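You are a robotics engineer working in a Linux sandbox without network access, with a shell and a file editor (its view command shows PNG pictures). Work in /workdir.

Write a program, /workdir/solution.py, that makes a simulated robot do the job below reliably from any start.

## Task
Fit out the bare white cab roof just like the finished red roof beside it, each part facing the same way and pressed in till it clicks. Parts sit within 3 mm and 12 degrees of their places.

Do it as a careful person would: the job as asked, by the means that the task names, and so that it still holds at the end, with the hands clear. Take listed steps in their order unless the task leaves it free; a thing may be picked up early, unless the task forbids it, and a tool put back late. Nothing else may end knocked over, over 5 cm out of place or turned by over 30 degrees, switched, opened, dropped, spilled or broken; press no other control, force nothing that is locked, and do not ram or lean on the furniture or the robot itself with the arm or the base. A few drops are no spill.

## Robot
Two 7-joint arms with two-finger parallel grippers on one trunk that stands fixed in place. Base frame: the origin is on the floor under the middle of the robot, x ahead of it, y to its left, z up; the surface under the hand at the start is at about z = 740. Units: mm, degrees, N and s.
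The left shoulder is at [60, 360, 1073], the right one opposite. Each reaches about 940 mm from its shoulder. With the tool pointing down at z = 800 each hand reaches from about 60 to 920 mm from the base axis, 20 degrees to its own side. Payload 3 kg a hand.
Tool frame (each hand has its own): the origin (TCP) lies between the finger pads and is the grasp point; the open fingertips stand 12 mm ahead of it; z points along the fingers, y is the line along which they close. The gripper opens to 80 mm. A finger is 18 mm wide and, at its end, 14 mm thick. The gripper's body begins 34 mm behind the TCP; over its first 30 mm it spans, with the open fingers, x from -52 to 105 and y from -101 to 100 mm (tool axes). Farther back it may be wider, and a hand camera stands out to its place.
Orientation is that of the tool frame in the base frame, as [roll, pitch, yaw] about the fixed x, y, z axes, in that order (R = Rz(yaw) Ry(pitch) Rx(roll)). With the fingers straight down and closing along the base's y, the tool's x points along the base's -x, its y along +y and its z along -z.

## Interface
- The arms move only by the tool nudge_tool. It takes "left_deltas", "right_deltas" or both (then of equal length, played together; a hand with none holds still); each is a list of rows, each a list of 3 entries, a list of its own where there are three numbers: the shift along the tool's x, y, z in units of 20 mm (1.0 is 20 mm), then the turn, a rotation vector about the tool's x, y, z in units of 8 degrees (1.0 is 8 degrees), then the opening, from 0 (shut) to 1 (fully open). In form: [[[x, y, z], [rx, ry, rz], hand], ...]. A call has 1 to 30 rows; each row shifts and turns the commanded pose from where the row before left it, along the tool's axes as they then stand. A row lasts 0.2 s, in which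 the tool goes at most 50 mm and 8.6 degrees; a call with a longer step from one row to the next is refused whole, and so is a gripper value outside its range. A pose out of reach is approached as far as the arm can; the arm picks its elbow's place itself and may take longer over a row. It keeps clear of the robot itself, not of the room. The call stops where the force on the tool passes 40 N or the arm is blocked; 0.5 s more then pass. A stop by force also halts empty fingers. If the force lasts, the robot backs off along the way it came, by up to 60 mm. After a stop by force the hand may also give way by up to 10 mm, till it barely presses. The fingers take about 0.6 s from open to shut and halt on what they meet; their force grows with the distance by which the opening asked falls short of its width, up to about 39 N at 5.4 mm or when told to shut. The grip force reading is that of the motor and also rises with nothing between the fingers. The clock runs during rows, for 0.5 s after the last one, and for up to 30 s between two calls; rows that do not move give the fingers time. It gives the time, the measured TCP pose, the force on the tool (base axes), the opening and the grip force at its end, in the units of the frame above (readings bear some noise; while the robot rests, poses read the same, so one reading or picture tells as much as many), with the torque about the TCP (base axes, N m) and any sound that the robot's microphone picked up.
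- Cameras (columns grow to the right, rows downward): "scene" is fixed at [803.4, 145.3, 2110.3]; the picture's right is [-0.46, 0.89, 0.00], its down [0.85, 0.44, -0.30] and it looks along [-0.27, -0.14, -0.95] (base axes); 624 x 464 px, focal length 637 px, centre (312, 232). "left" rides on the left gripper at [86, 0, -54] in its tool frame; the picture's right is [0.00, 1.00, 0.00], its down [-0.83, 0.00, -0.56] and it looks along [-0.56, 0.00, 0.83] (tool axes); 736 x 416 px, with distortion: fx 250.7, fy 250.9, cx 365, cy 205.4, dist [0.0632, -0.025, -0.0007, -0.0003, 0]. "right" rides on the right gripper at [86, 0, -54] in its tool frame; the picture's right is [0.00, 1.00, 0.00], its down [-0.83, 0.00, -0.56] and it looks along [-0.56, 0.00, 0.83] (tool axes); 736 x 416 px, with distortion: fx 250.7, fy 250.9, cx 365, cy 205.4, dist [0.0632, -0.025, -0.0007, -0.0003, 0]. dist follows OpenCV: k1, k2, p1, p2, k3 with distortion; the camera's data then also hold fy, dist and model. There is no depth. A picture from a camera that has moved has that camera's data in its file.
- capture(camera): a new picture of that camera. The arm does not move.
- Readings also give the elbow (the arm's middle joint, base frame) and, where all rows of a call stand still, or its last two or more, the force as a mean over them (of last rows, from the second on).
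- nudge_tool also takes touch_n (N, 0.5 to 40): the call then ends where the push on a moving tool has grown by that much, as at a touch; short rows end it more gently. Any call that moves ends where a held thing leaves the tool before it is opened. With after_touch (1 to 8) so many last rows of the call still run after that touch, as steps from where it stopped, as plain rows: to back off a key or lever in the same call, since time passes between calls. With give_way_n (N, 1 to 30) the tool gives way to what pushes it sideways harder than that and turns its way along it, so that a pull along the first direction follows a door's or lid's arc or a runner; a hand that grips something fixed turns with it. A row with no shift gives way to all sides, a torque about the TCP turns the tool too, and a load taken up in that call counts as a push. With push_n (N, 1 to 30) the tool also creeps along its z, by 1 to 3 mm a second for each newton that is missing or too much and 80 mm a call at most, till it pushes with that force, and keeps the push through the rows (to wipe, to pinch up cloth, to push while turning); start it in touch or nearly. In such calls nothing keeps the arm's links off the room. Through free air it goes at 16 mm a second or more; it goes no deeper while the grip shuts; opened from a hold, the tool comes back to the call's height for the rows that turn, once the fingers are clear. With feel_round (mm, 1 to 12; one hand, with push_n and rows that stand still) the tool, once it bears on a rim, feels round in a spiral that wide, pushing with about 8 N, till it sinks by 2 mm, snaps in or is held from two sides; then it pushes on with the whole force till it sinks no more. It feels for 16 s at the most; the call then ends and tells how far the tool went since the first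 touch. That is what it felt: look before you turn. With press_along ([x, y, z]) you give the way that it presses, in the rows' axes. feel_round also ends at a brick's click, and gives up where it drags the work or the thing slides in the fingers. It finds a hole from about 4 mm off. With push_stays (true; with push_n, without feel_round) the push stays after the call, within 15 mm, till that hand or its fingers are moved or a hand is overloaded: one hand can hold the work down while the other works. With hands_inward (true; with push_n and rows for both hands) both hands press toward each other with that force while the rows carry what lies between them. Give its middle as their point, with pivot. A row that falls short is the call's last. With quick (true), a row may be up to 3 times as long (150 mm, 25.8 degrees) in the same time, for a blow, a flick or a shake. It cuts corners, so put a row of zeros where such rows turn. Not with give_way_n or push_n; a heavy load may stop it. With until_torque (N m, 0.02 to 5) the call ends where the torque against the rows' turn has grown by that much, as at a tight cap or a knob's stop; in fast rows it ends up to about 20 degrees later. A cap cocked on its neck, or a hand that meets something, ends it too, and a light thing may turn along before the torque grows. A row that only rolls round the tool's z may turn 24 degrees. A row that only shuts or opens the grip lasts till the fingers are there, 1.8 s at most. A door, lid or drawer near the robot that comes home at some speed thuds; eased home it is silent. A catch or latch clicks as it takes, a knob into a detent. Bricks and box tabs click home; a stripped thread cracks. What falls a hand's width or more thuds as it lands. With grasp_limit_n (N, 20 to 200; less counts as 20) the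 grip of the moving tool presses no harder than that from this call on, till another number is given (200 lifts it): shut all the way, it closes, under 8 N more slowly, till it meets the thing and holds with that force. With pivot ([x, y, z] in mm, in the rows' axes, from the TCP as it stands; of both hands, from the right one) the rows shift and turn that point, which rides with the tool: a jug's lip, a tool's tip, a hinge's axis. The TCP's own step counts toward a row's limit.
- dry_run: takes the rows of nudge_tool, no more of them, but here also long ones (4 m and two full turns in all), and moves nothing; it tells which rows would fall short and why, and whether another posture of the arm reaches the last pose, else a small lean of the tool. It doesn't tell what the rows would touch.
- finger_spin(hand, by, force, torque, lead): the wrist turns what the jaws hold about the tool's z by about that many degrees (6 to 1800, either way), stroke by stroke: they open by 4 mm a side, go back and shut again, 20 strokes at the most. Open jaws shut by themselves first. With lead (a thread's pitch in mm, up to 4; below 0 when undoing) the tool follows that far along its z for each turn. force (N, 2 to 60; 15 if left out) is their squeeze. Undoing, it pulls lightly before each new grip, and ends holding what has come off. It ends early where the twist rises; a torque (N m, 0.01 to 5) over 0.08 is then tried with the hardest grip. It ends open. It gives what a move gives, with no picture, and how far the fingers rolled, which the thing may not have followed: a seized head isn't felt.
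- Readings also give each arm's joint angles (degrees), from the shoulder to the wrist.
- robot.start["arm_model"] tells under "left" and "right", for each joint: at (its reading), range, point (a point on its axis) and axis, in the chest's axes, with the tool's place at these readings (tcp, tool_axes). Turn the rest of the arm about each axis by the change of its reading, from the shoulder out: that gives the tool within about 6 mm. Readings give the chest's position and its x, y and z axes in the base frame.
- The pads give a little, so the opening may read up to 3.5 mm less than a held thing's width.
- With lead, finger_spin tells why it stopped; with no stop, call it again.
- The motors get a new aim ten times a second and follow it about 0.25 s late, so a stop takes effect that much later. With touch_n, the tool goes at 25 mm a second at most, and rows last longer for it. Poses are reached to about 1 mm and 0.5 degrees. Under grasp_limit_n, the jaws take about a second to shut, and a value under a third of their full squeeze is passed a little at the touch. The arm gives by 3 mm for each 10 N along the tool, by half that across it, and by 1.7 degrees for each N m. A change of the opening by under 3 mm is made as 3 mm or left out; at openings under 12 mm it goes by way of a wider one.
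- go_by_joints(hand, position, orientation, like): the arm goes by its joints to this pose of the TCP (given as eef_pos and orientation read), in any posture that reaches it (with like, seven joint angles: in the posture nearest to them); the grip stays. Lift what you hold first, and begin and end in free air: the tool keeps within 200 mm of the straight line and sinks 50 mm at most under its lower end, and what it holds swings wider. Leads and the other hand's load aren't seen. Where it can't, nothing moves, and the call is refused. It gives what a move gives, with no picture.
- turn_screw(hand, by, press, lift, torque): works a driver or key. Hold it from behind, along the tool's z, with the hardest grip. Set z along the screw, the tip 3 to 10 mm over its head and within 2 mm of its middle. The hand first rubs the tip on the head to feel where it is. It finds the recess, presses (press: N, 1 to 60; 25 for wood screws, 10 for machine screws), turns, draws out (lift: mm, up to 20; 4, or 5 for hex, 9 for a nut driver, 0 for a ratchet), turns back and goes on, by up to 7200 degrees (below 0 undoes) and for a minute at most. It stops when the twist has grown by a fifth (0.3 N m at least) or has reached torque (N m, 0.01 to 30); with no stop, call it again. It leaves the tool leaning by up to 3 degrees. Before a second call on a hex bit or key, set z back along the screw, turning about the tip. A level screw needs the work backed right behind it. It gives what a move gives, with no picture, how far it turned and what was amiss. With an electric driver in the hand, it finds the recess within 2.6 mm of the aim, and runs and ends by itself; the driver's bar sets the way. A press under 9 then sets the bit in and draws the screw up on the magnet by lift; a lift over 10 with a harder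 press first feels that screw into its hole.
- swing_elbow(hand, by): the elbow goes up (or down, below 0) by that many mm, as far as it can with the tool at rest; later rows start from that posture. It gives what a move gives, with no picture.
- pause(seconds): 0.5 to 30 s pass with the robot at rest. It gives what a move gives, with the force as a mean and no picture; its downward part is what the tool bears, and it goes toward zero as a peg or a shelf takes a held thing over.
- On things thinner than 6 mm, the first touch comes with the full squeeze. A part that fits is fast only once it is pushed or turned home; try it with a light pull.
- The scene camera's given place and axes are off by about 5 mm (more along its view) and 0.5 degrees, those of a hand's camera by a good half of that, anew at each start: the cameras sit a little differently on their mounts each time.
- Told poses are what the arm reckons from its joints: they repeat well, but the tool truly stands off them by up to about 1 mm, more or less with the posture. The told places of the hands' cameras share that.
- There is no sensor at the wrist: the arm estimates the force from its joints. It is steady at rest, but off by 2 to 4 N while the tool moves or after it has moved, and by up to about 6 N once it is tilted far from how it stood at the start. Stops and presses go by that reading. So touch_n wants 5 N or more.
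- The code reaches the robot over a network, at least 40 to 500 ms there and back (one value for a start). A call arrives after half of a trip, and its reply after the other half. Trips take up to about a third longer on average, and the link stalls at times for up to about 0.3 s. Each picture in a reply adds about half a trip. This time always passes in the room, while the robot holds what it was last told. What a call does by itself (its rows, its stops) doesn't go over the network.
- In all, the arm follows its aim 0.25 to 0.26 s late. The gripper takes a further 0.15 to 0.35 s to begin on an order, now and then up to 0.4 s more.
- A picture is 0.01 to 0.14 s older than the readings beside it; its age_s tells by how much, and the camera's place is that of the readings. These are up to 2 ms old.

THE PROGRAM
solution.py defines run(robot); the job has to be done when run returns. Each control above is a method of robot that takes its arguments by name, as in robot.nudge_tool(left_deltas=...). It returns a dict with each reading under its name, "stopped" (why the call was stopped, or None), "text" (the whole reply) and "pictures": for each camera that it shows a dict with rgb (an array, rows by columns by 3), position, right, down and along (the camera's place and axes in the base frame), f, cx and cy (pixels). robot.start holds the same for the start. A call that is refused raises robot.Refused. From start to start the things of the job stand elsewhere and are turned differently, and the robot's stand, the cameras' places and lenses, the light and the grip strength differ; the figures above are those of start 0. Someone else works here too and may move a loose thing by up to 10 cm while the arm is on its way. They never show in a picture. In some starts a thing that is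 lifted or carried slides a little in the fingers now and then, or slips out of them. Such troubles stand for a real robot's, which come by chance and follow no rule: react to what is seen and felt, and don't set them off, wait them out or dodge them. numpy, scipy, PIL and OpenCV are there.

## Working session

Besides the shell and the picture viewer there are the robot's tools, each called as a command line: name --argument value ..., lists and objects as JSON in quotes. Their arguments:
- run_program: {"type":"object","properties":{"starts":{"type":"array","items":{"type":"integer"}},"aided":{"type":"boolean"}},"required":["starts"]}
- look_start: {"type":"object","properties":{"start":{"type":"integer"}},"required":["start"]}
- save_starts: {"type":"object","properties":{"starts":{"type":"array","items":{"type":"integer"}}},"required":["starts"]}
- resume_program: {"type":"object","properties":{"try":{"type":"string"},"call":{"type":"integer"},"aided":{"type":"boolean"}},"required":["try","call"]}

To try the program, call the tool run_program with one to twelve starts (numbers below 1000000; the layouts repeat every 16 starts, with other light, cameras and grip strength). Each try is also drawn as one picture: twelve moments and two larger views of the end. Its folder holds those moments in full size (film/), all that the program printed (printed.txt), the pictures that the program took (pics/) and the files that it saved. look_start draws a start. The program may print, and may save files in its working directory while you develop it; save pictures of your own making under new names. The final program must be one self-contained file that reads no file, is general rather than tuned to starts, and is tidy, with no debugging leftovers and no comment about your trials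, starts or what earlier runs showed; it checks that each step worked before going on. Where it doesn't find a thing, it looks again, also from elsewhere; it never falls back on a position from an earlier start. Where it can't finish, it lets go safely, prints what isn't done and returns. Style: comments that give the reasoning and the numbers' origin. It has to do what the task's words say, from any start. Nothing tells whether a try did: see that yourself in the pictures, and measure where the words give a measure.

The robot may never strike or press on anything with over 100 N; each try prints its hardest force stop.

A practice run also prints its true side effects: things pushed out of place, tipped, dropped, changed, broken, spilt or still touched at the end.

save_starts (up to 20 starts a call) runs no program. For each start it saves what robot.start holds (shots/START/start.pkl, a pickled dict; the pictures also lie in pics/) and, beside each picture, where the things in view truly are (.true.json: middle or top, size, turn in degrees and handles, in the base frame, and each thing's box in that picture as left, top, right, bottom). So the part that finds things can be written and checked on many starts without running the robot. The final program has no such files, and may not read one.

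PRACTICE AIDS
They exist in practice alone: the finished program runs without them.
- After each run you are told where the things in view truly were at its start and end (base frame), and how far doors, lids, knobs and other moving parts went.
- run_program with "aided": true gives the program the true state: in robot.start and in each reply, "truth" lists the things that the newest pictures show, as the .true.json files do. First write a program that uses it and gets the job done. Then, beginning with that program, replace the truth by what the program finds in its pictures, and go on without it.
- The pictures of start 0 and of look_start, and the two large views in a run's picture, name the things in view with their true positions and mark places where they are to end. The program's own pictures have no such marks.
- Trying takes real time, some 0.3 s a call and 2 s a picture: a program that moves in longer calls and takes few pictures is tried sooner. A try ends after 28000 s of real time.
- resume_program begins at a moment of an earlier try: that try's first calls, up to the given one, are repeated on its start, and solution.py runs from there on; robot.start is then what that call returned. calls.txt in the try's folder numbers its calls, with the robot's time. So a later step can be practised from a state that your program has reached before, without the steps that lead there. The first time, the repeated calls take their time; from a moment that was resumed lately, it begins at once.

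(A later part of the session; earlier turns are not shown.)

```bash
cat /tmp/bash_jobs.1000/f561a6451f3d/rc 2>/dev/null; cat /tmp/a.txt /tmp/b.txt | head -150; ls /workdir /workdir/src /workdir/dev; wc -l /workdir/src/*.py
```

```text
0  | ye 57* 49* -25 | bl 31* 27* 19 18 17 | sh 37* | lo 33* 7 | co 56* -29 | be 71* 50* | ae 44 44 41 39 38* 91s
1  | ye 57* 52* | bl 50* 38* 22 22 21 5 -26 | sh 25 | lo 41* 2 | co 57* -31 | be 57* 56* | ae 45 45 42 41 89s
2  | ye 46* 23* | bl 43* 26 23 22 22 -13 | sh 32* | lo 35* 7 | co 58* | be 51* 48* | ae 46 45 42* 40 38 37 99s
3  | ye 52* 49* -23 | bl 33* 30* 20 17 17 17 9 | sh 39* | lo 40* 11 | co 57* -33 | be 57* 53* | ae 44 40 40 30 85s
4  | ye 56* 53* | bl 33* 31* 22 20 18 -26 | sh 48* | lo 9* | co 59* | be 60* 51* | ae 43* 41 41 40 38 92s
5  | ye 50* 49* | bl 36* 27 25 24 22 21 8 | sh 43* | lo 41* | co 58* -27 | be 45* 37* | ae 47 42 42 36 84s
8  | ye 48* 40* | bl 33* 32* 28 23 18 -7 | sh 37* | lo 10 | co 47* | be 54* 25* | ae 42 42 40 39 35* 88s
9  | ye 48* 21* | bl 33* 27 21 21 19 -23 | sh 40* | lo 41* 4 | co 45* | be 53* 41* | ae 45 40 39 39 29* 92s
10  | ye 51* 50 -26 | bl 32* 31* 21 21 20 -27 | sh 44* | lo 41* | co 50* | be 57* 48* | ae 42 41 40 40 34* 93s
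11  | ye 62* 53* | bl 48* 47* 28 20 | sh 51* | lo 43* | co 49* | be 59* 50* | ae 46 44 39 38 38 32 30* 106s
12  | ye 57* 55* -26 | bl 42* 42* 21 20 14 | sh 18* | lo 27 6 | co 58* -27 | be 54* 36* | ae 50 44 42 40 35* 94s
13  | ye 52* 45* | bl 51* 40* 28 20 19 3 | sh 34* | lo 40* 1 | co 51* -28 | be 63* 62* | ae 43 42 40 40 85s
/workdir:
dev
pics
runs
shots
solution.py
src
start0
v

/workdir/dev:
base.py
cal.pkl
cal004.pkl
cal005.pkl
cam.py
data.py
e1.py
e2.py
e3.py
e4.py
e5.py
e6.py
fit10.pkl
fit14.pkl
fit18.pkl
geo.py
kin.py
mont.py
off.py
p1.py
p10.py
p11.py
p12.py
p2.py
p3.py
p4.py
p5.py
p6.py
p7.py
p8.py
p9.py
par.sh
scene0.pkl
scene1.pkl
scene10.pkl
scene11.pkl
scene12.pkl
scene13.pkl
scene2.pkl
scene3.pkl
scene4.pkl
scene5.pkl
scene8.pkl
scene9.pkl
t1.py
t2.py
t3.py
t4.py
t5.py
t6.py
t7.py
t8.py
x1.py

/workdir/src:
a_geometry.py
b_models.py
c_views.py
d_finding.py
e_arms.py
f_scene.py
   81 /workdir/src/a_geometry.py
  192 /workdir/src/b_models.py
  259 /workdir/src/c_views.py
  132 /workdir/src/d_finding.py
  133 /workdir/src/e_arms.py
  119 /workdir/src/f_scene.py
  916 total
```

```bash
cd /workdir; cat src/a_geometry.py src/b_models.py
```

```text
"""Fit out the bare white cab roof like the finished red one beside it.

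The hand cameras find both roofs, the two blocks and the loose parts by matching
drawn models against the pictures, and the red roof tells which part goes into
which socket and which way it faces.  A part that lies down cannot be stood up by
one hand without that hand meeting the table, so one hand lifts it by its peg and
passes it to the other, which takes it by its head and presses it in.

Units are mm, degrees, N and s.  A pose is a 4 x 4 matrix in the base frame.
"""
import re
from collections import namedtuple

import cv2
import numpy as np
from numpy.linalg import inv, norm
from scipy import ndimage
from scipy.optimize import least_squares
from scipy.spatial import ConvexHull
from scipy.spatial.transform import Rotation

# ------------------------------------------------------------------ geometry

X, Y, Z = np.eye(3)


def unit(vector):
    return np.asarray(vector, float) / norm(vector)


def shift(vector):
    pose = np.eye(4)
    pose[:len(vector), 3] = vector
    return pose


def turn(axis, degrees=None):
    """A turn about an axis, or by a rotation vector in degrees."""
    pose = np.eye(4)
    vector = np.asarray(axis, float) if degrees is None else unit(axis) * degrees
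    pose[:3, :3] = Rotation.from_rotvec(vector, degrees=True).as_matrix()
    return pose


def frame(origin, z, y):
    """The pose at origin with this z axis and its y axis as near to y as may be."""
    z = unit(z)
    x = unit(np.cross(y, z))
    pose = shift(origin)
    pose[:3, :3] = np.column_stack([x, np.cross(z, x), z])
    return pose


def swing(start, end):
    """The shortest turn that takes one direction to another."""
    axis = np.cross(start, end)
    return turn(axis if norm(axis) > 1e-9 else X, angle(start, end))


def angle(a, b):
    return np.degrees(np.arccos(np.clip(unit(a) @ unit(b), -1, 1)))


def heading(vector):
    return np.degrees(np.arctan2(vector[1], vector[0]))


def apply(pose, points):
    return np.asarray(points, float) @ pose[:3, :3].T + pose[:3, 3]


def apart(a, b):
    """Distance between two points, seen from above."""
    return norm(np.asarray(a)[:2] - np.asarray(b)[:2])


def downward(yaw=0.0, tilt=0.0):
    """Fingers down, camera toward the robot at yaw 0; tilt raises the camera's side."""
    return turn(Z, yaw) @ turn(Y, 180 + tilt)


# -------------------------------------------------------------------- models
# Every thing is a list of convex pieces.  The sizes were measured in close
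# pictures of the hand cameras, to about half a millimetre.

TABLE = 740.0
Piece = namedtuple("Piece", "corners faces colour")  # faces: (corners, normal) of flat sides


def box(xs, ys, zs, colour="dark"):
    corners = np.array([[x, y, z] for x in xs for y in ys for z in zs], float)
    faces = [(corners[corners[:, k] == side], sign * np.eye(3)[k])
             for k, sides in enumerate((xs, ys, zs)) for side, sign in zip(sides, (-1, 1))]
    return Piece(corners, faces, colour)


def stack(layers, axis, colour, flat_ends=True):
    faces = [(layers[0], -axis), (layers[-1], axis)] if flat_ends else []
    return Piece(np.vstack(layers), faces, colour)


def lathe(axis, centre, rings, colour, flat_ends=True):
    """A round piece from rings of (place along the axis, radius)."""
    angles = np.linspace(0, 2 * np.pi, 20, endpoint=False)[:, None]
    circle = np.cos(angles) * X + np.sin(angles) * np.cross(axis, X)
    layers = [np.array(centre) + place * axis + radius * circle for place, radius in rings]
    return stack(layers, axis, colour, flat_ends)


def slab(layers, colour):
    """A piece with rounded corners from layers of (z, xs, ys, corner radius)."""
    angles = np.radians([a + quarter for quarter in (0, 90, 180, 270) for a in (0, 30, 60, 90)])
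    right, back = np.repeat([1, 0, 0, 1], 4), np.repeat([1, 1, 0, 0], 4)
    rings = [np.column_stack([np.where(right, xs[1] - r, xs[0] + r) + r * np.cos(angles),
                              np.where(back, ys[1] - r, ys[0] + r) + r * np.sin(angles),
                              np.full(16, z)]) for z, xs, ys, r in layers]
    return stack(rings, Z, colour)


def mark(corners, normal):
    """A flat dark patch on the side of a thing."""
    corners = np.array(corners, float)
    return Piece(corners, [(corners, unit(normal))], "dark")


def moved(pieces, pose):
    return [Piece(apply(pose, piece.corners),
                  [(apply(pose, corners), pose[:3, :3] @ normal) for corners, normal in piece.faces],
                  piece.colour) for piece in pieces]


def corners_of(pieces):
    return np.vstack([piece.corners for piece in pieces])


def surface_of(pieces, spacing):
    """Points all over the pieces, about that far apart."""
    points = []
    for piece in pieces:
        if len(piece.faces) != 1:
            for a, b, c in piece.corners[ConvexHull(piece.corners).simplices]:
                count = int(max(norm(a - b), norm(b - c), norm(c - a)) / spacing) + 1
                i, j = np.tril_indices(count + 1)
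                points.append(a + np.outer(i / count, b - a) + np.outer(j / count, c - b))
    points = np.vstack(points)
    return points[np.unique(np.round(points / spacing), axis=0, return_index=True)[1]]


# A part's own frame has its origin where it sits on the roof, z up and its front
# toward -y.  Its first piece is its peg.
PEG_LENGTH = 8.0
FLAT_PEG = box((-3.5, 3.5), (-2, 2), (-PEG_LENGTH, 0))
SMALL_PEG = box((-2.5, 2.5), (-2.5, 2.5), (-PEG_LENGTH, 0))


def lamp_pieces(colour):
    axis = (0, 0, 13)
    housing = lathe(Y, axis, [(-3.8, 8.6), (3, 8)], colour)
    back = lathe(Y, axis, [(3, 8), (5, 5.5), (6.5, 2.5)], colour)
    return [FLAT_PEG, box((-6, 6), (-4, 4), (0, 4.3)),
            lathe(Y, axis, [(-6.5, 6), (-5.5, 9), (-3.8, 9)], "chrome"),
            housing._replace(corners=np.vstack([housing.corners, back.corners]))]


def horn_pieces(length, tab):
    axis, mouth = (0, 0, 12), 7 - length
    flare = [(mouth + (-4 - mouth) * share, radius)
             for share, radius in ((0, 7), (0.2, 5), (0.5, 3.5), (1, 2.4))]
    return [FLAT_PEG, box((-7, 7), (-7, 7), (0, 5.5)), box((-4, 4), (-tab, -7), (0, 3)),
            lathe(Y, axis, [(-4, 6), (6, 6)], "light"),
            *[lathe(Y, axis, flare[k:k + 2], "light", False) for k in range(3)]]


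BEACON_PIECES = [SMALL_PEG, lathe(Z, (0, 0, 0), [(0, 8), (5.5, 8)], "dark"),
                 lathe(Z, (0, 0, 0), [(5.5, 7), (17, 6.8), (20.5, 5), (23, 1.5)], "orange", False)]
AERIAL_PIECES = [SMALL_PEG, lathe(Z, (0, 0, 0), [(0, 6), (18, 5)], "dark"),
                 lathe(Z, (0, 0, 0), [(18, 1.2), (72, 1.2)], "chrome", False),
                 lathe(Z, (0, 0, 0), [(72, 2.2), (78, 2.2)], "dark", False)]
COOLER_PIECES = [box((-7.8, 7.8), (-11.8, 11.8), (-PEG_LENGTH, 0)),
                 slab([(0, (-18, 18), (-24, 24), 4), (12, (-18, 18), (-24, 24), 4),
                       (15, (-16.5, 16.5), (-22.5, 22.5), 3)], "light"),
                 *[mark([(x, 4.03 * slot + y, 15) for x in (-12, 12) for y in (-1.1, 1.1)], Z)
                   for slot in range(-4, 5)]]


class Kind:
    """A sort of part.

    colour   what sets it off from the table
    socket   the sort of socket that takes it
    facings  the turns about z that give it another look on the roof
    rests    the directions, in its own frame, that can point down when it lies free
    grip     height of the TCP over its seat when a hand has it by the head
    widths   its width there, for each way (turn about z, from y) that jaws may close
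    """

    def __init__(self, name, pieces, colour, socket, facings, rests, grip, widths):
        self.name, self.pieces, self.colour, self.socket = name, pieces, colour, socket
        self.facings, self.rests, self.grip, self.widths = facings, rests, grip, widths
        corners = corners_of(pieces)
        self.middle = (corners.min(0) + corners.max(0)) / 2
        self.surface = surface_of(pieces, 1.0)

    def lying(self, down):
        """Its pose when it rests that way on z = 0, its middle over the origin."""
        pose = swing(down, -Z) @ shift(-self.middle)
        return shift([0, 0, -apply(pose, corners_of(self.pieces))[:, 2].min()]) @ pose

    def standing(self):
        """Its pose with the peg in a hole in z = 0, its middle over the origin."""
        return shift(-self.middle[:2])


LAMP = dict(socket="flat", facings=(0, 180), rests=[-Y], grip=16, widths={0: 13})
HORN = dict(colour="light", socket="flat", facings=(0, 180), rests=[X, -X], grip=19, widths={90: 12})
KINDS = [
    Kind("yellow lamp", lamp_pieces("yellow"), "yellow", **LAMP),
    Kind("black lamp", lamp_pieces("dark"), None, **LAMP),
    Kind("short horn", horn_pieces(33, 10.5), **HORN),
    Kind("long horn", horn_pieces(49, 16.5), **HORN),
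    Kind("cooler", COOLER_PIECES, "light", "large", (0,), [-Z], 15, {90: 36}),
    Kind("beacon", BEACON_PIECES, "orange", "small", (0,), [(1, 0, 0.1)], 19, {0: 14, 90: 14}),
    Kind("aerial", AERIAL_PIECES, None, "small", (0,), [(1, 0, 0.05)], 50, {0: 2.4, 90: 2.4}),
]

# A roof's frame has its origin in the middle of its top and its windscreen toward -y.
ROOF_TOP = TABLE + 40
SOCKET_SIZES = {"flat": (8.8, 5.7), "large": (17.4, 25.2), "small": (6.8, 6.8)}
SOCKETS = [((x, y, 0), sort) for x, y, sort in [
    (-51, -34.5, "flat"), (-17, -34.5, "flat"), (17, -34.5, "flat"), (51, -34.5, "flat"),
    (-51, 33.4, "flat"), (51, 33.4, "flat"), (0, 21.3, "large"),
    (-68, 71.2, "small"), (17, 71.2, "small"), (68, 71.2, "small")]]


def roof_pieces(colour):
    """The body, the visor under the windscreen, and the windscreen's two panes."""
    body = slab([(-40, (-88, 88), (-70, 84), 1), (-24, (-88, 88), (-70, 84), 1),
                 (0, (-84.5, 84.5), (-47, 84), 1)], colour)
    panes = [mark([(side * x, y, z) for x in (6, 68) for y, z in ((-58, -9), (-67, -20))], Z - Y)
             for side in (-1, 1)]
    return [body, box((-76, 76), (-83.5, -70), (-29, -26)), *panes]


ROOF_SURFACE = surface_of(roof_pieces("light"), 3.0)
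BLOCK_TOP = TABLE + 18
BLOCK_PIECES = [box((-43.5, 43.5), (-66, 66), (-18, 0), "tan")]
BLOCK_SURFACE = surface_of(BLOCK_PIECES, 3.0)


def finger_pieces(opening):
    """Both fingers in the tool frame: 14 thick at the pad, 25 from 22 behind the TCP."""
    pieces = []
    for side in (-1, 1):
        for rows in ([(12, 9, 0, 14), (-6, 9, 0, 14)],
                     [(-6, 10.5, 0, 15), (-22, 10.5, 10, 25), (-34, 10.5, 10, 25)]):
            corners = [[x, side * (opening / 2 + y), z]
                       for z, half, *ys in rows for x in (-half, half) for y in ys]
            pieces.append(Piece(np.array(corners, float), [], "light"))
    return pieces


def hand_boxes(opening):
    """The room a hand needs as it advances: rows of (least x, most x, most |y|, most z).

    The pads, three steps of the widening fingers, the palm, the box opposite the camera,
    the camera, its bracket, the palm's thick back, the wrist.  Found by touching a knob.
    """
    half = opening / 2
    return np.array([(-9, 9, half + 14, 12), (-10.5, 10.5, half + 18, -6), (-10.5, 10.5, half + 21, -11),
                     (-10.5, 10.5, half + 25, -16), (-18, 18, 102, -33), (-54, 0, 18, -44),
                     (76, 106, 18, -51), (0, 110, 24, -62), (-32, 32, 102, -62), (-48, 48, 48, -105)])
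```

```bash
cd /workdir; cat src/c_views.py src/d_finding.py
```

```text
# ------------------------------------------------------------------ pictures

# The hand camera in the tool frame as the data sheet gives it (x right, y down, z ahead).
CAMERA_MOUNT = frame((86, 0, -54.4), (-0.562, 0, 0.827), (-0.827, 0, -0.562))


def read_pose(reply, hand):
    pose = shift(reply[hand + "_eef_pos"])
    pose[:3, :3] = Rotation.from_euler("xyz", reply[hand + "_orientation"], degrees=True).as_matrix()
    return pose


class View:
    """A picture of a hand camera.  It gains from any later calibration of that hand."""

    def __init__(self, picture, hand, tool, opening):
        self.rgb, self.lens = np.asarray(picture["rgb"]), picture
        self.hand, self.tool = hand, tool
        # The palm fills the last 20 rows; the fingers are masked with 8 px to spare.
        self.clear = np.zeros(self.rgb.shape[:2], np.uint8)
        self.clear[2:-22, 2:-2] = 1
        for piece in moved(finger_pieces(max(opening, 0)), tool):
            outline = cv2.convexHull(self.project(piece.corners).astype(np.int32))
            cv2.fillConvexPoly(self.clear, outline, 0)
            cv2.polylines(self.clear, [outline], True, 0, 16)

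    @property
    def eye(self):
        return (self.tool @ self.hand.mount)[:3, 3]

    def project(self, points, mount=None):
        local = apply(inv(self.tool @ (self.hand.mount if mount is None else mount)), points)
        # The clip keeps the lens polynomial from folding far points back into the picture.
        depth = np.maximum(local[..., 2], 1e-3)
        x, y = np.clip(local[..., 0] / depth, -1.7, 1.7), np.clip(local[..., 1] / depth, -1.1, 1.1)
        k1, k2, p1, p2, k3 = self.lens["dist"]
        r2 = x * x + y * y
        radial = 1 + r2 * (k1 + r2 * (k2 + r2 * k3))
        u = x * radial + 2 * p1 * x * y + p2 * (r2 + 2 * x * x)
        v = y * radial + p1 * (r2 + 2 * y * y) + 2 * p2 * x * y
        return np.stack([self.lens["f"] * u + self.lens["cx"],
                         self.lens["fy"] * v + self.lens["cy"]], -1)

    def sample(self, points):
        """Colours at a grid of points, and which of them the camera sees."""
        pixels = self.project(points).astype(np.float32)
        return (cv2.remap(self.rgb, pixels, None, cv2.INTER_CUBIC, borderMode=cv2.BORDER_REPLICATE),
                cv2.remap(self.clear, pixels, None, cv2.INTER_NEAREST))

    def sees(self, points):
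        return self.sample(np.reshape(points, (1, -1, 3)))[1].mean()


class Grid:
    """Square cells on the xy plane of a pose, centred on its origin."""

    def __init__(self, pose, half, cell):
        self.pose, self.cell = pose, cell
        self.half = np.ceil(np.broadcast_to(half, 2) / cell).astype(int)
        self.shape = tuple(2 * self.half[::-1] + 1)

    def point(self, column, row):
        x, y = (column - self.half[0]) * self.cell, (row - self.half[1]) * self.cell
        return apply(self.pose, np.stack([x, y, np.zeros_like(x)], -1))

    def points(self):
        return self.point(*np.indices(self.shape)[::-1])

    def cells(self, points):
        return apply(inv(self.pose), points)[..., :2] / self.cell + self.half


def ramp(values, zero, one):
    return np.clip((values - zero) / (one - zero), 0, 1)


def colour_share(rgb, colour):
    """How well each pixel fits a colour, from 0 to 1.

    Measured green/red and blue/red: red 0.2, 0.16; orange 0.55, 0.1; yellow 0.78, 0.06;
    tan 0.74, 0.47; greys 1, 1.  Lights and cameras move these by under a tenth.  The
    table and the black parts stay under 75 of 255, all else lies over 110.
    """
    red, green, blue = np.moveaxis(rgb.astype(np.float32) + 1, -1, 0)
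    lit = ramp(np.maximum(red, green), 70, 110)
    green, blue = green / red, blue / red
    if colour == "dark":
        return 1 - lit
    if colour == "light":
        return lit * ramp(blue, 0.6, 0.75)
    if colour == "tan":
        return lit * ramp(blue, 0.27, 0.37) * ramp(blue, 0.72, 0.6) * ramp(green, 0.55, 0.65)
    if colour == "red":
        return ramp(red, 50, 80) * ramp(green, 0.45, 0.33)
    if colour == "yellow":
        return lit * ramp(blue, 0.42, 0.28) * ramp(green, 0.56, 0.68)
    if colour == "orange":
        return lit * ramp(blue, 0.42, 0.28) * ramp(green, 0.78, 0.66) * ramp(green, 0.3, 0.4)
    return np.zeros_like(lit)


def gradients(image):
    image = cv2.GaussianBlur(np.log(image + np.float32(20)), (0, 0), 0.7)
    return [cv2.Sobel(image, cv2.CV_32F, *order, scale=1 / 8) for order in ((1, 0), (0, 1))]


def doubled(gx, gy):
    """Gradients with their angles doubled, which ignores the darker side, and their squares."""
    xx, yy, xy = (np.atleast_3d(a * b).mean(-1) for a, b in ((gx, gx), (gy, gy), (gx, gy)))
    return np.dstack([xx - yy, 2 * xy]), xx + yy


def seen_edges(rgb, seen):
    """Edge directions in a picture, of length near 1 on any edge that stands out of the grain.

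    In the logarithm the faint outline of a black part on the dark table counts like any
    other.  Soft shadows are wide, gentle slopes, and are taken away as such.
    """
    directions, power = doubled(*[g - cv2.GaussianBlur(np.clip(g, -0.04, 0.04), (0, 0), 3)
                                  for g in gradients(rgb)])
    grain = 2 * np.sqrt(np.median(power[seen > 0])) if seen.any() else 1
    return directions / (power + np.clip(grain, 0.008, 0.04) ** 2)[..., None]


def drawn_edges(shades):
    """Edge directions in a drawing, thin and of equal weight, their lengths summing to 1."""
    directions, power = doubled(*gradients(shades))
    scale = cv2.dilate(power, np.ones((3, 3))) + 0.08 ** 2
    return directions / (scale * max((power / scale).sum(), 1))[..., None]


def evidence(view, grid, colour):
    """What a view shows on a grid: edges, darkness and the colour sought; and where it sees."""
    rgb, seen = view.sample(grid.points())
    layers = np.dstack([seen_edges(rgb, seen), colour_share(rgb, "dark") - 0.5,
                        colour_share(rgb, colour) - 0.5])
    return (layers * seen[..., None]).astype(np.float32), seen


def drawing(pieces, eye, grid):
    """The pieces as seen from eye, thrown onto the grid's plane.

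    Returns a picture with another shade for each side, and a map of the pieces.
    """
    shades, labels = np.zeros(grid.shape, np.uint8), np.zeros(grid.shape, np.uint8)
    to_grid = inv(grid.pose)
    source = apply(to_grid, eye)

    def outline(corners):
        local = apply(to_grid, corners)
        flat = source[:2] + (local - source)[:, :2] * source[2] / (source[2] - local[:, 2:])
        return cv2.convexHull(np.round((flat / grid.cell + grid.half) * 16).astype(np.int32))

    # Far pieces are painted first and marks, which have but one face, last.
    for k, piece in sorted(enumerate(pieces), key=lambda item: (
            len(item[1].faces) == 1, -norm(item[1].corners.mean(0) - eye))):
        facing = [face for face in piece.faces if face[1] @ (eye - face[0][0]) > 0]
        if len(piece.faces) == 1 and not facing:
            continue
        shade, hull = 60 if piece.colour == "dark" else 150, outline(piece.corners)
        cv2.fillConvexPoly(shades, hull, shade, cv2.LINE_AA, 4)
        cv2.fillConvexPoly(labels, hull, k + 1, cv2.LINE_8, 4)
        for corners, normal in facing:
            cv2.fillConvexPoly(shades, outline(corners), shade * (1 + 0.7 * max(normal[2], 0)), cv2.LINE_AA, 4)
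    return shades, labels


def template(pieces, eye, grid, colour):
    """Weights for the evidence, and a constant, such that a perfect fit scores 1.

    Edges earn the score.  It is cut by the share of the thing that has the wrong
    colour, and by the share of a rim round it that has its own colour, since a
    thing of this size must end there.
    """
    shades, labels = drawing(pieces, eye, grid)
    colours = np.array([""] + [piece.colour for piece in pieces])
    dark, own = (colours == "dark")[labels], (colours == colour)[labels]
    rim = cv2.dilate(labels, np.ones((9, 9))).astype(bool) & ~cv2.dilate(labels, np.ones((3, 3))).astype(bool)
    shares = ((dark, 0.3), (own, 0.6), (rim, 0.3)) if colour else ((dark, 0.9), (own, 0), (rim, 0))
    weights = [mask * weight / max(mask.sum(), 1) for mask, weight in shares]
    layers = np.dstack([drawn_edges(shades), weights[0], weights[1] - weights[2]])
    return layers.astype(np.float32), -0.5 * sum(weight.sum() for weight in weights)


def peak(scores):
    """The best score and its column and row, refined by parabolas through its neighbours."""
    row, column = np.unravel_index(scores.argmax(), scores.shape)
    return scores[row, column], column + vertex(scores[row], column), row + vertex(scores[:, column], row)


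def vertex(values, k):
    if not 0 < k < len(values) - 1:
        return 0.0
    before, at, after = values[k - 1:k + 2]
    return 0.5 * (after - before) / max(2 * at - before - after, 1e-9)


Fit = namedtuple("Fit", "score pose")


def match(views, pieces, colour, plane, poses, reach, cell):
    """For each pose, its best fit in all the views when slid along the plane by up to reach.

    Each view is resampled onto the plane, where sliding a thing merely slides its
    image, so that one drawing and one correlation try every place at once.
    """
    size = max(np.abs(apply(inv(plane) @ pose, corners_of(pieces))).max() for pose in poses)
    tall = max(np.abs(apply(inv(plane) @ pose, corners_of(pieces))[:, 2]).max() for pose in poses)
    small = Grid(plane, size + tall + 6 * cell, cell)
    slides = Grid(plane, reach, cell)
    large = Grid(plane, (small.half + slides.half - 0.5) * cell, cell)
    shown = [(view.eye, evidence(view, large, colour)[0]) for view in views]
    fits = []
    for pose in poses:
        placed, scores = moved(pieces, pose), 0
        for eye, layers in shown:
            weights, constant = template(placed, eye, small, colour)
            scores = scores + (cv2.matchTemplate(layers, weights, cv2.TM_CCORR) + constant) / len(views)
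        score, column, row = peak(scores)
        fits.append(Fit(score, shift(slides.point(column, row) - plane[:3, 3]) @ pose))
    return fits


def best(fits):
    return max(fits, key=lambda fit: fit.score)


def turned(pose, centre, yaws, axis=Z):
    return [shift(centre) @ turn(axis, yaw) @ shift(-centre) @ pose for yaw in yaws]


def mosaic(views, grid, colour):
    """The mean evidence of the views on a grid; near views that look straight down count most."""
    total, weights = 0, 1e-9
    points = grid.points()
    for view in views:
        layers, seen = evidence(view, grid, colour)
        weight = seen * (200 / norm(points - view.eye, axis=-1)) ** 6
        total, weights = total + layers * weight[..., None], weights + weight
    return (total / weights[..., None]).astype(np.float32)


def scan(layers, grid, pieces, colour, poses, count):
    """The best few separate fits in a mosaic.  The poses are for a thing at the origin."""
    size = max(np.abs(apply(pose, corners_of(pieces))[:, :2]).max() for pose in poses)
    small = Grid(shift(grid.pose[2, 3] * Z), size + 6 * grid.cell, grid.cell)
    padded = np.pad(layers, [(small.half[1],) * 2, (small.half[0],) * 2, (0, 0)])
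    top, which = np.full(grid.shape, -np.inf), np.zeros(grid.shape, int)
    for k, pose in enumerate(poses):
        weights, constant = template(moved(pieces, pose), 1e5 * Z, small, colour)
        scores = cv2.matchTemplate(padded, weights, cv2.TM_CCORR) + constant
        which[scores > top] = k
        top = np.maximum(top, scores)
    rows, columns = np.nonzero(top == ndimage.maximum_filter(top, int(1.5 * size / grid.cell)))
    order = np.argsort(-top[rows, columns])[:count]
    return [Fit(top[row, column], shift(grid.point(column, row)[:2]) @ poses[which[row, column]])
            for row, column in zip(rows[order], columns[order])]


# ------------------------------------------------------------ finding things

def find_sockets(views, grid):
    """The roof pose that puts the most dark spots with light surroundings on its sockets."""
    light = mosaic(views, grid, "light")[..., 3] + 0.5
    spots = {}
    for sort, size in SOCKET_SIZES.items():
        around = np.ones((int(max(size) / grid.cell) + 5,) * 2)
        closed = cv2.morphologyEx(light, cv2.MORPH_CLOSE, around)
        spots[sort] = cv2.GaussianBlur(closed * (closed - light), (0, 0), 2.5 / grid.cell)
    white = cv2.blur(light, (int(110 / grid.cell),) * 2)
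    fits = []
    for yaw in range(0, 360, 3):
        total = 0
        for place, sort in SOCKETS:
            step = np.float32(shift(apply(turn(Z, yaw), place) / -grid.cell)[:2, [0, 1, 3]])
            total = total + cv2.warpAffine(np.minimum(spots[sort], 0.3) / 0.3, step, grid.shape[::-1])
        score, column, row = peak(total / len(SOCKETS) * white)
        fits.append(Fit(score, shift(grid.point(column, row)) @ turn(Z, yaw)))
    return best(fits)


def socket_pixel(view, roof, socket):
    """Where a view shows the middle of an open socket near its expected place, or None."""
    place, sort = socket
    size = np.array(SOCKET_SIZES[sort])
    grid = Grid(roof @ shift(place), size / 2 + 9, 0.33)
    rgb, seen = view.sample(grid.points())
    grey = rgb.mean(-1)
    white = np.percentile(grey, 70)
    if white < 110:
        return None
    depth = 1 - grey / white
    labels, count = ndimage.label((depth > 0.25) | (seen == 0))
    for k in range(1, count + 1):
        spot = labels == k
        cut_off = spot.sum() > spot[1:-1, 1:-1].sum() or not seen[spot].all()
        if not cut_off and 0.5 < spot.sum() * grid.cell ** 2 / size.prod() < 1.4:
            weight = ramp(depth, 0.08, 0.38) * ndimage.binary_dilation(spot, iterations=3)
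            return view.project(grid.point(*ndimage.center_of_mass(weight)[::-1]))
    return None


def calibrate(hand, views, roof):
    """Fit the camera's mount and the roof's pose to the sockets seen from several sides.

    A mount is off by up to 6 mm and a degree, more than a peg forgives.  Since the
    hand turns between the views, its error and the roof's can be told apart.
    Returns the roof's pose, or None if the fit is poor.
    """
    for _ in range(2):
        sightings = [(view, socket[0], pixel) for view in views for socket in SOCKETS
                     if (pixel := socket_pixel(view, roof, socket)) is not None]
        if len(sightings) < 15:
            return None

        def unpack(x):
            return (shift(x[:3]) @ CAMERA_MOUNT @ turn(x[3:6]), roof @ shift(x[6:9]) @ turn(Z, x[9]))

        def errors(x):
            mount, pose = unpack(x)
            misses = [view.project(apply(pose, place), mount) - pixel for view, place, pixel in sightings]
            return np.concatenate([*misses, [0.5 * (pose[2, 3] - ROOF_TOP)]])

        result = least_squares(errors, np.zeros(10), loss="soft_l1", f_scale=0.5)
        hand.mount, roof = unpack(result.x)
    return roof if np.median(np.abs(result.fun)) < 0.6 else None


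def nearest_views(views, points, count):
    """The views that show most of these points, from near by and from above."""
    middle = np.mean(points, 0)

    def merit(view):
        ray = view.eye - middle
        return view.sees(points) ** 3 * ray[2] / (ray @ ray)

    ranked = sorted(views, key=merit, reverse=True)[:count]
    return [view for view in ranked if merit(view) > 0.3 * merit(ranked[0])]


def refine(views, pieces, colour, pose, step, reach, cell):
    """Polish a fit: its place, and its turn about the vertical within two steps."""
    corners = apply(pose, corners_of(pieces))
    centre = (corners.min(0) + corners.max(0)) / 2
    yaws = step * np.arange(-2, 3)
    scores = [fit.score for fit in match(views, pieces, colour, shift(centre),
                                         turned(pose, centre, yaws), reach, cell)]
    k = int(np.argmax(scores))
    poses = turned(pose, centre, [yaws[k] + step * vertex(scores, k)])
    return match(views, pieces, colour, shift(centre), poses, reach, cell)[0]


def find_large(views, area, pieces, colour, top, count):
    """Fits of a roof or of blocks in an area, best first."""
    grid = Grid(shift([*area.centre, top]), area.half, 3.0)
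    poses = [shift(top * Z) @ turn(Z, yaw) for yaw in range(0, 360, 5)]
    fits = []
    for rough in scan(mosaic(views, grid, colour), grid, pieces, colour, poses, count + 1):
        near = nearest_views(views, Grid(rough.pose, 60, 20).points().reshape(-1, 3), 4)
        # From above, front and back look much alike, so both are tried in perspective.
        fit = best([refine(near, pieces, colour, rough.pose @ turn(Z, yaw), 3, 24, 1.5) for yaw in (0, 180)])
        fits.append(refine(near, pieces, colour, fit.pose, 0.7, 4, 1.0))
    return sorted(fits, key=lambda fit: -fit.score)[:count]


Area = namedtuple("Area", "centre half")


def seated_score(views, kind, seat):
    """How well the views show a part of this kind sitting at this pose."""
    middle = apply(seat, kind.middle)
    near = nearest_views(views, apply(seat, corners_of(kind.pieces)), 4)
    return match(near, kind.pieces[1:], kind.colour, shift(middle), [seat], 2.5, 0.6)[0].score


def read_socket(views, roof, socket):
    """(score, kind, facing) for everything that could sit in a socket, best first."""
    place, sort = socket
    options = [(seated_score(views, kind, roof @ shift(place) @ turn(Z, facing)), kind, facing)
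               for kind in KINDS if kind.socket == sort for facing in kind.facings]
    return sorted(options, key=lambda option: -option[0])


def fit_part(views, kind, place, rests, reach, cell):
    """The best fit of a part near a place, resting in one of these ways, turned anyhow."""
    tries = [shift(place) @ turn(Z, yaw) @ rest for rest in rests for yaw in range(0, 360, 12)]
    fits = match(views, kind.pieces, kind.colour, shift(place + 8 * Z), tries, reach, cell)
    fits.sort(key=lambda fit: -fit.score)
    return best([refine(views, kind.pieces, kind.colour, fit.pose, 3, 2.5, cell) for fit in fits[:2]])
```

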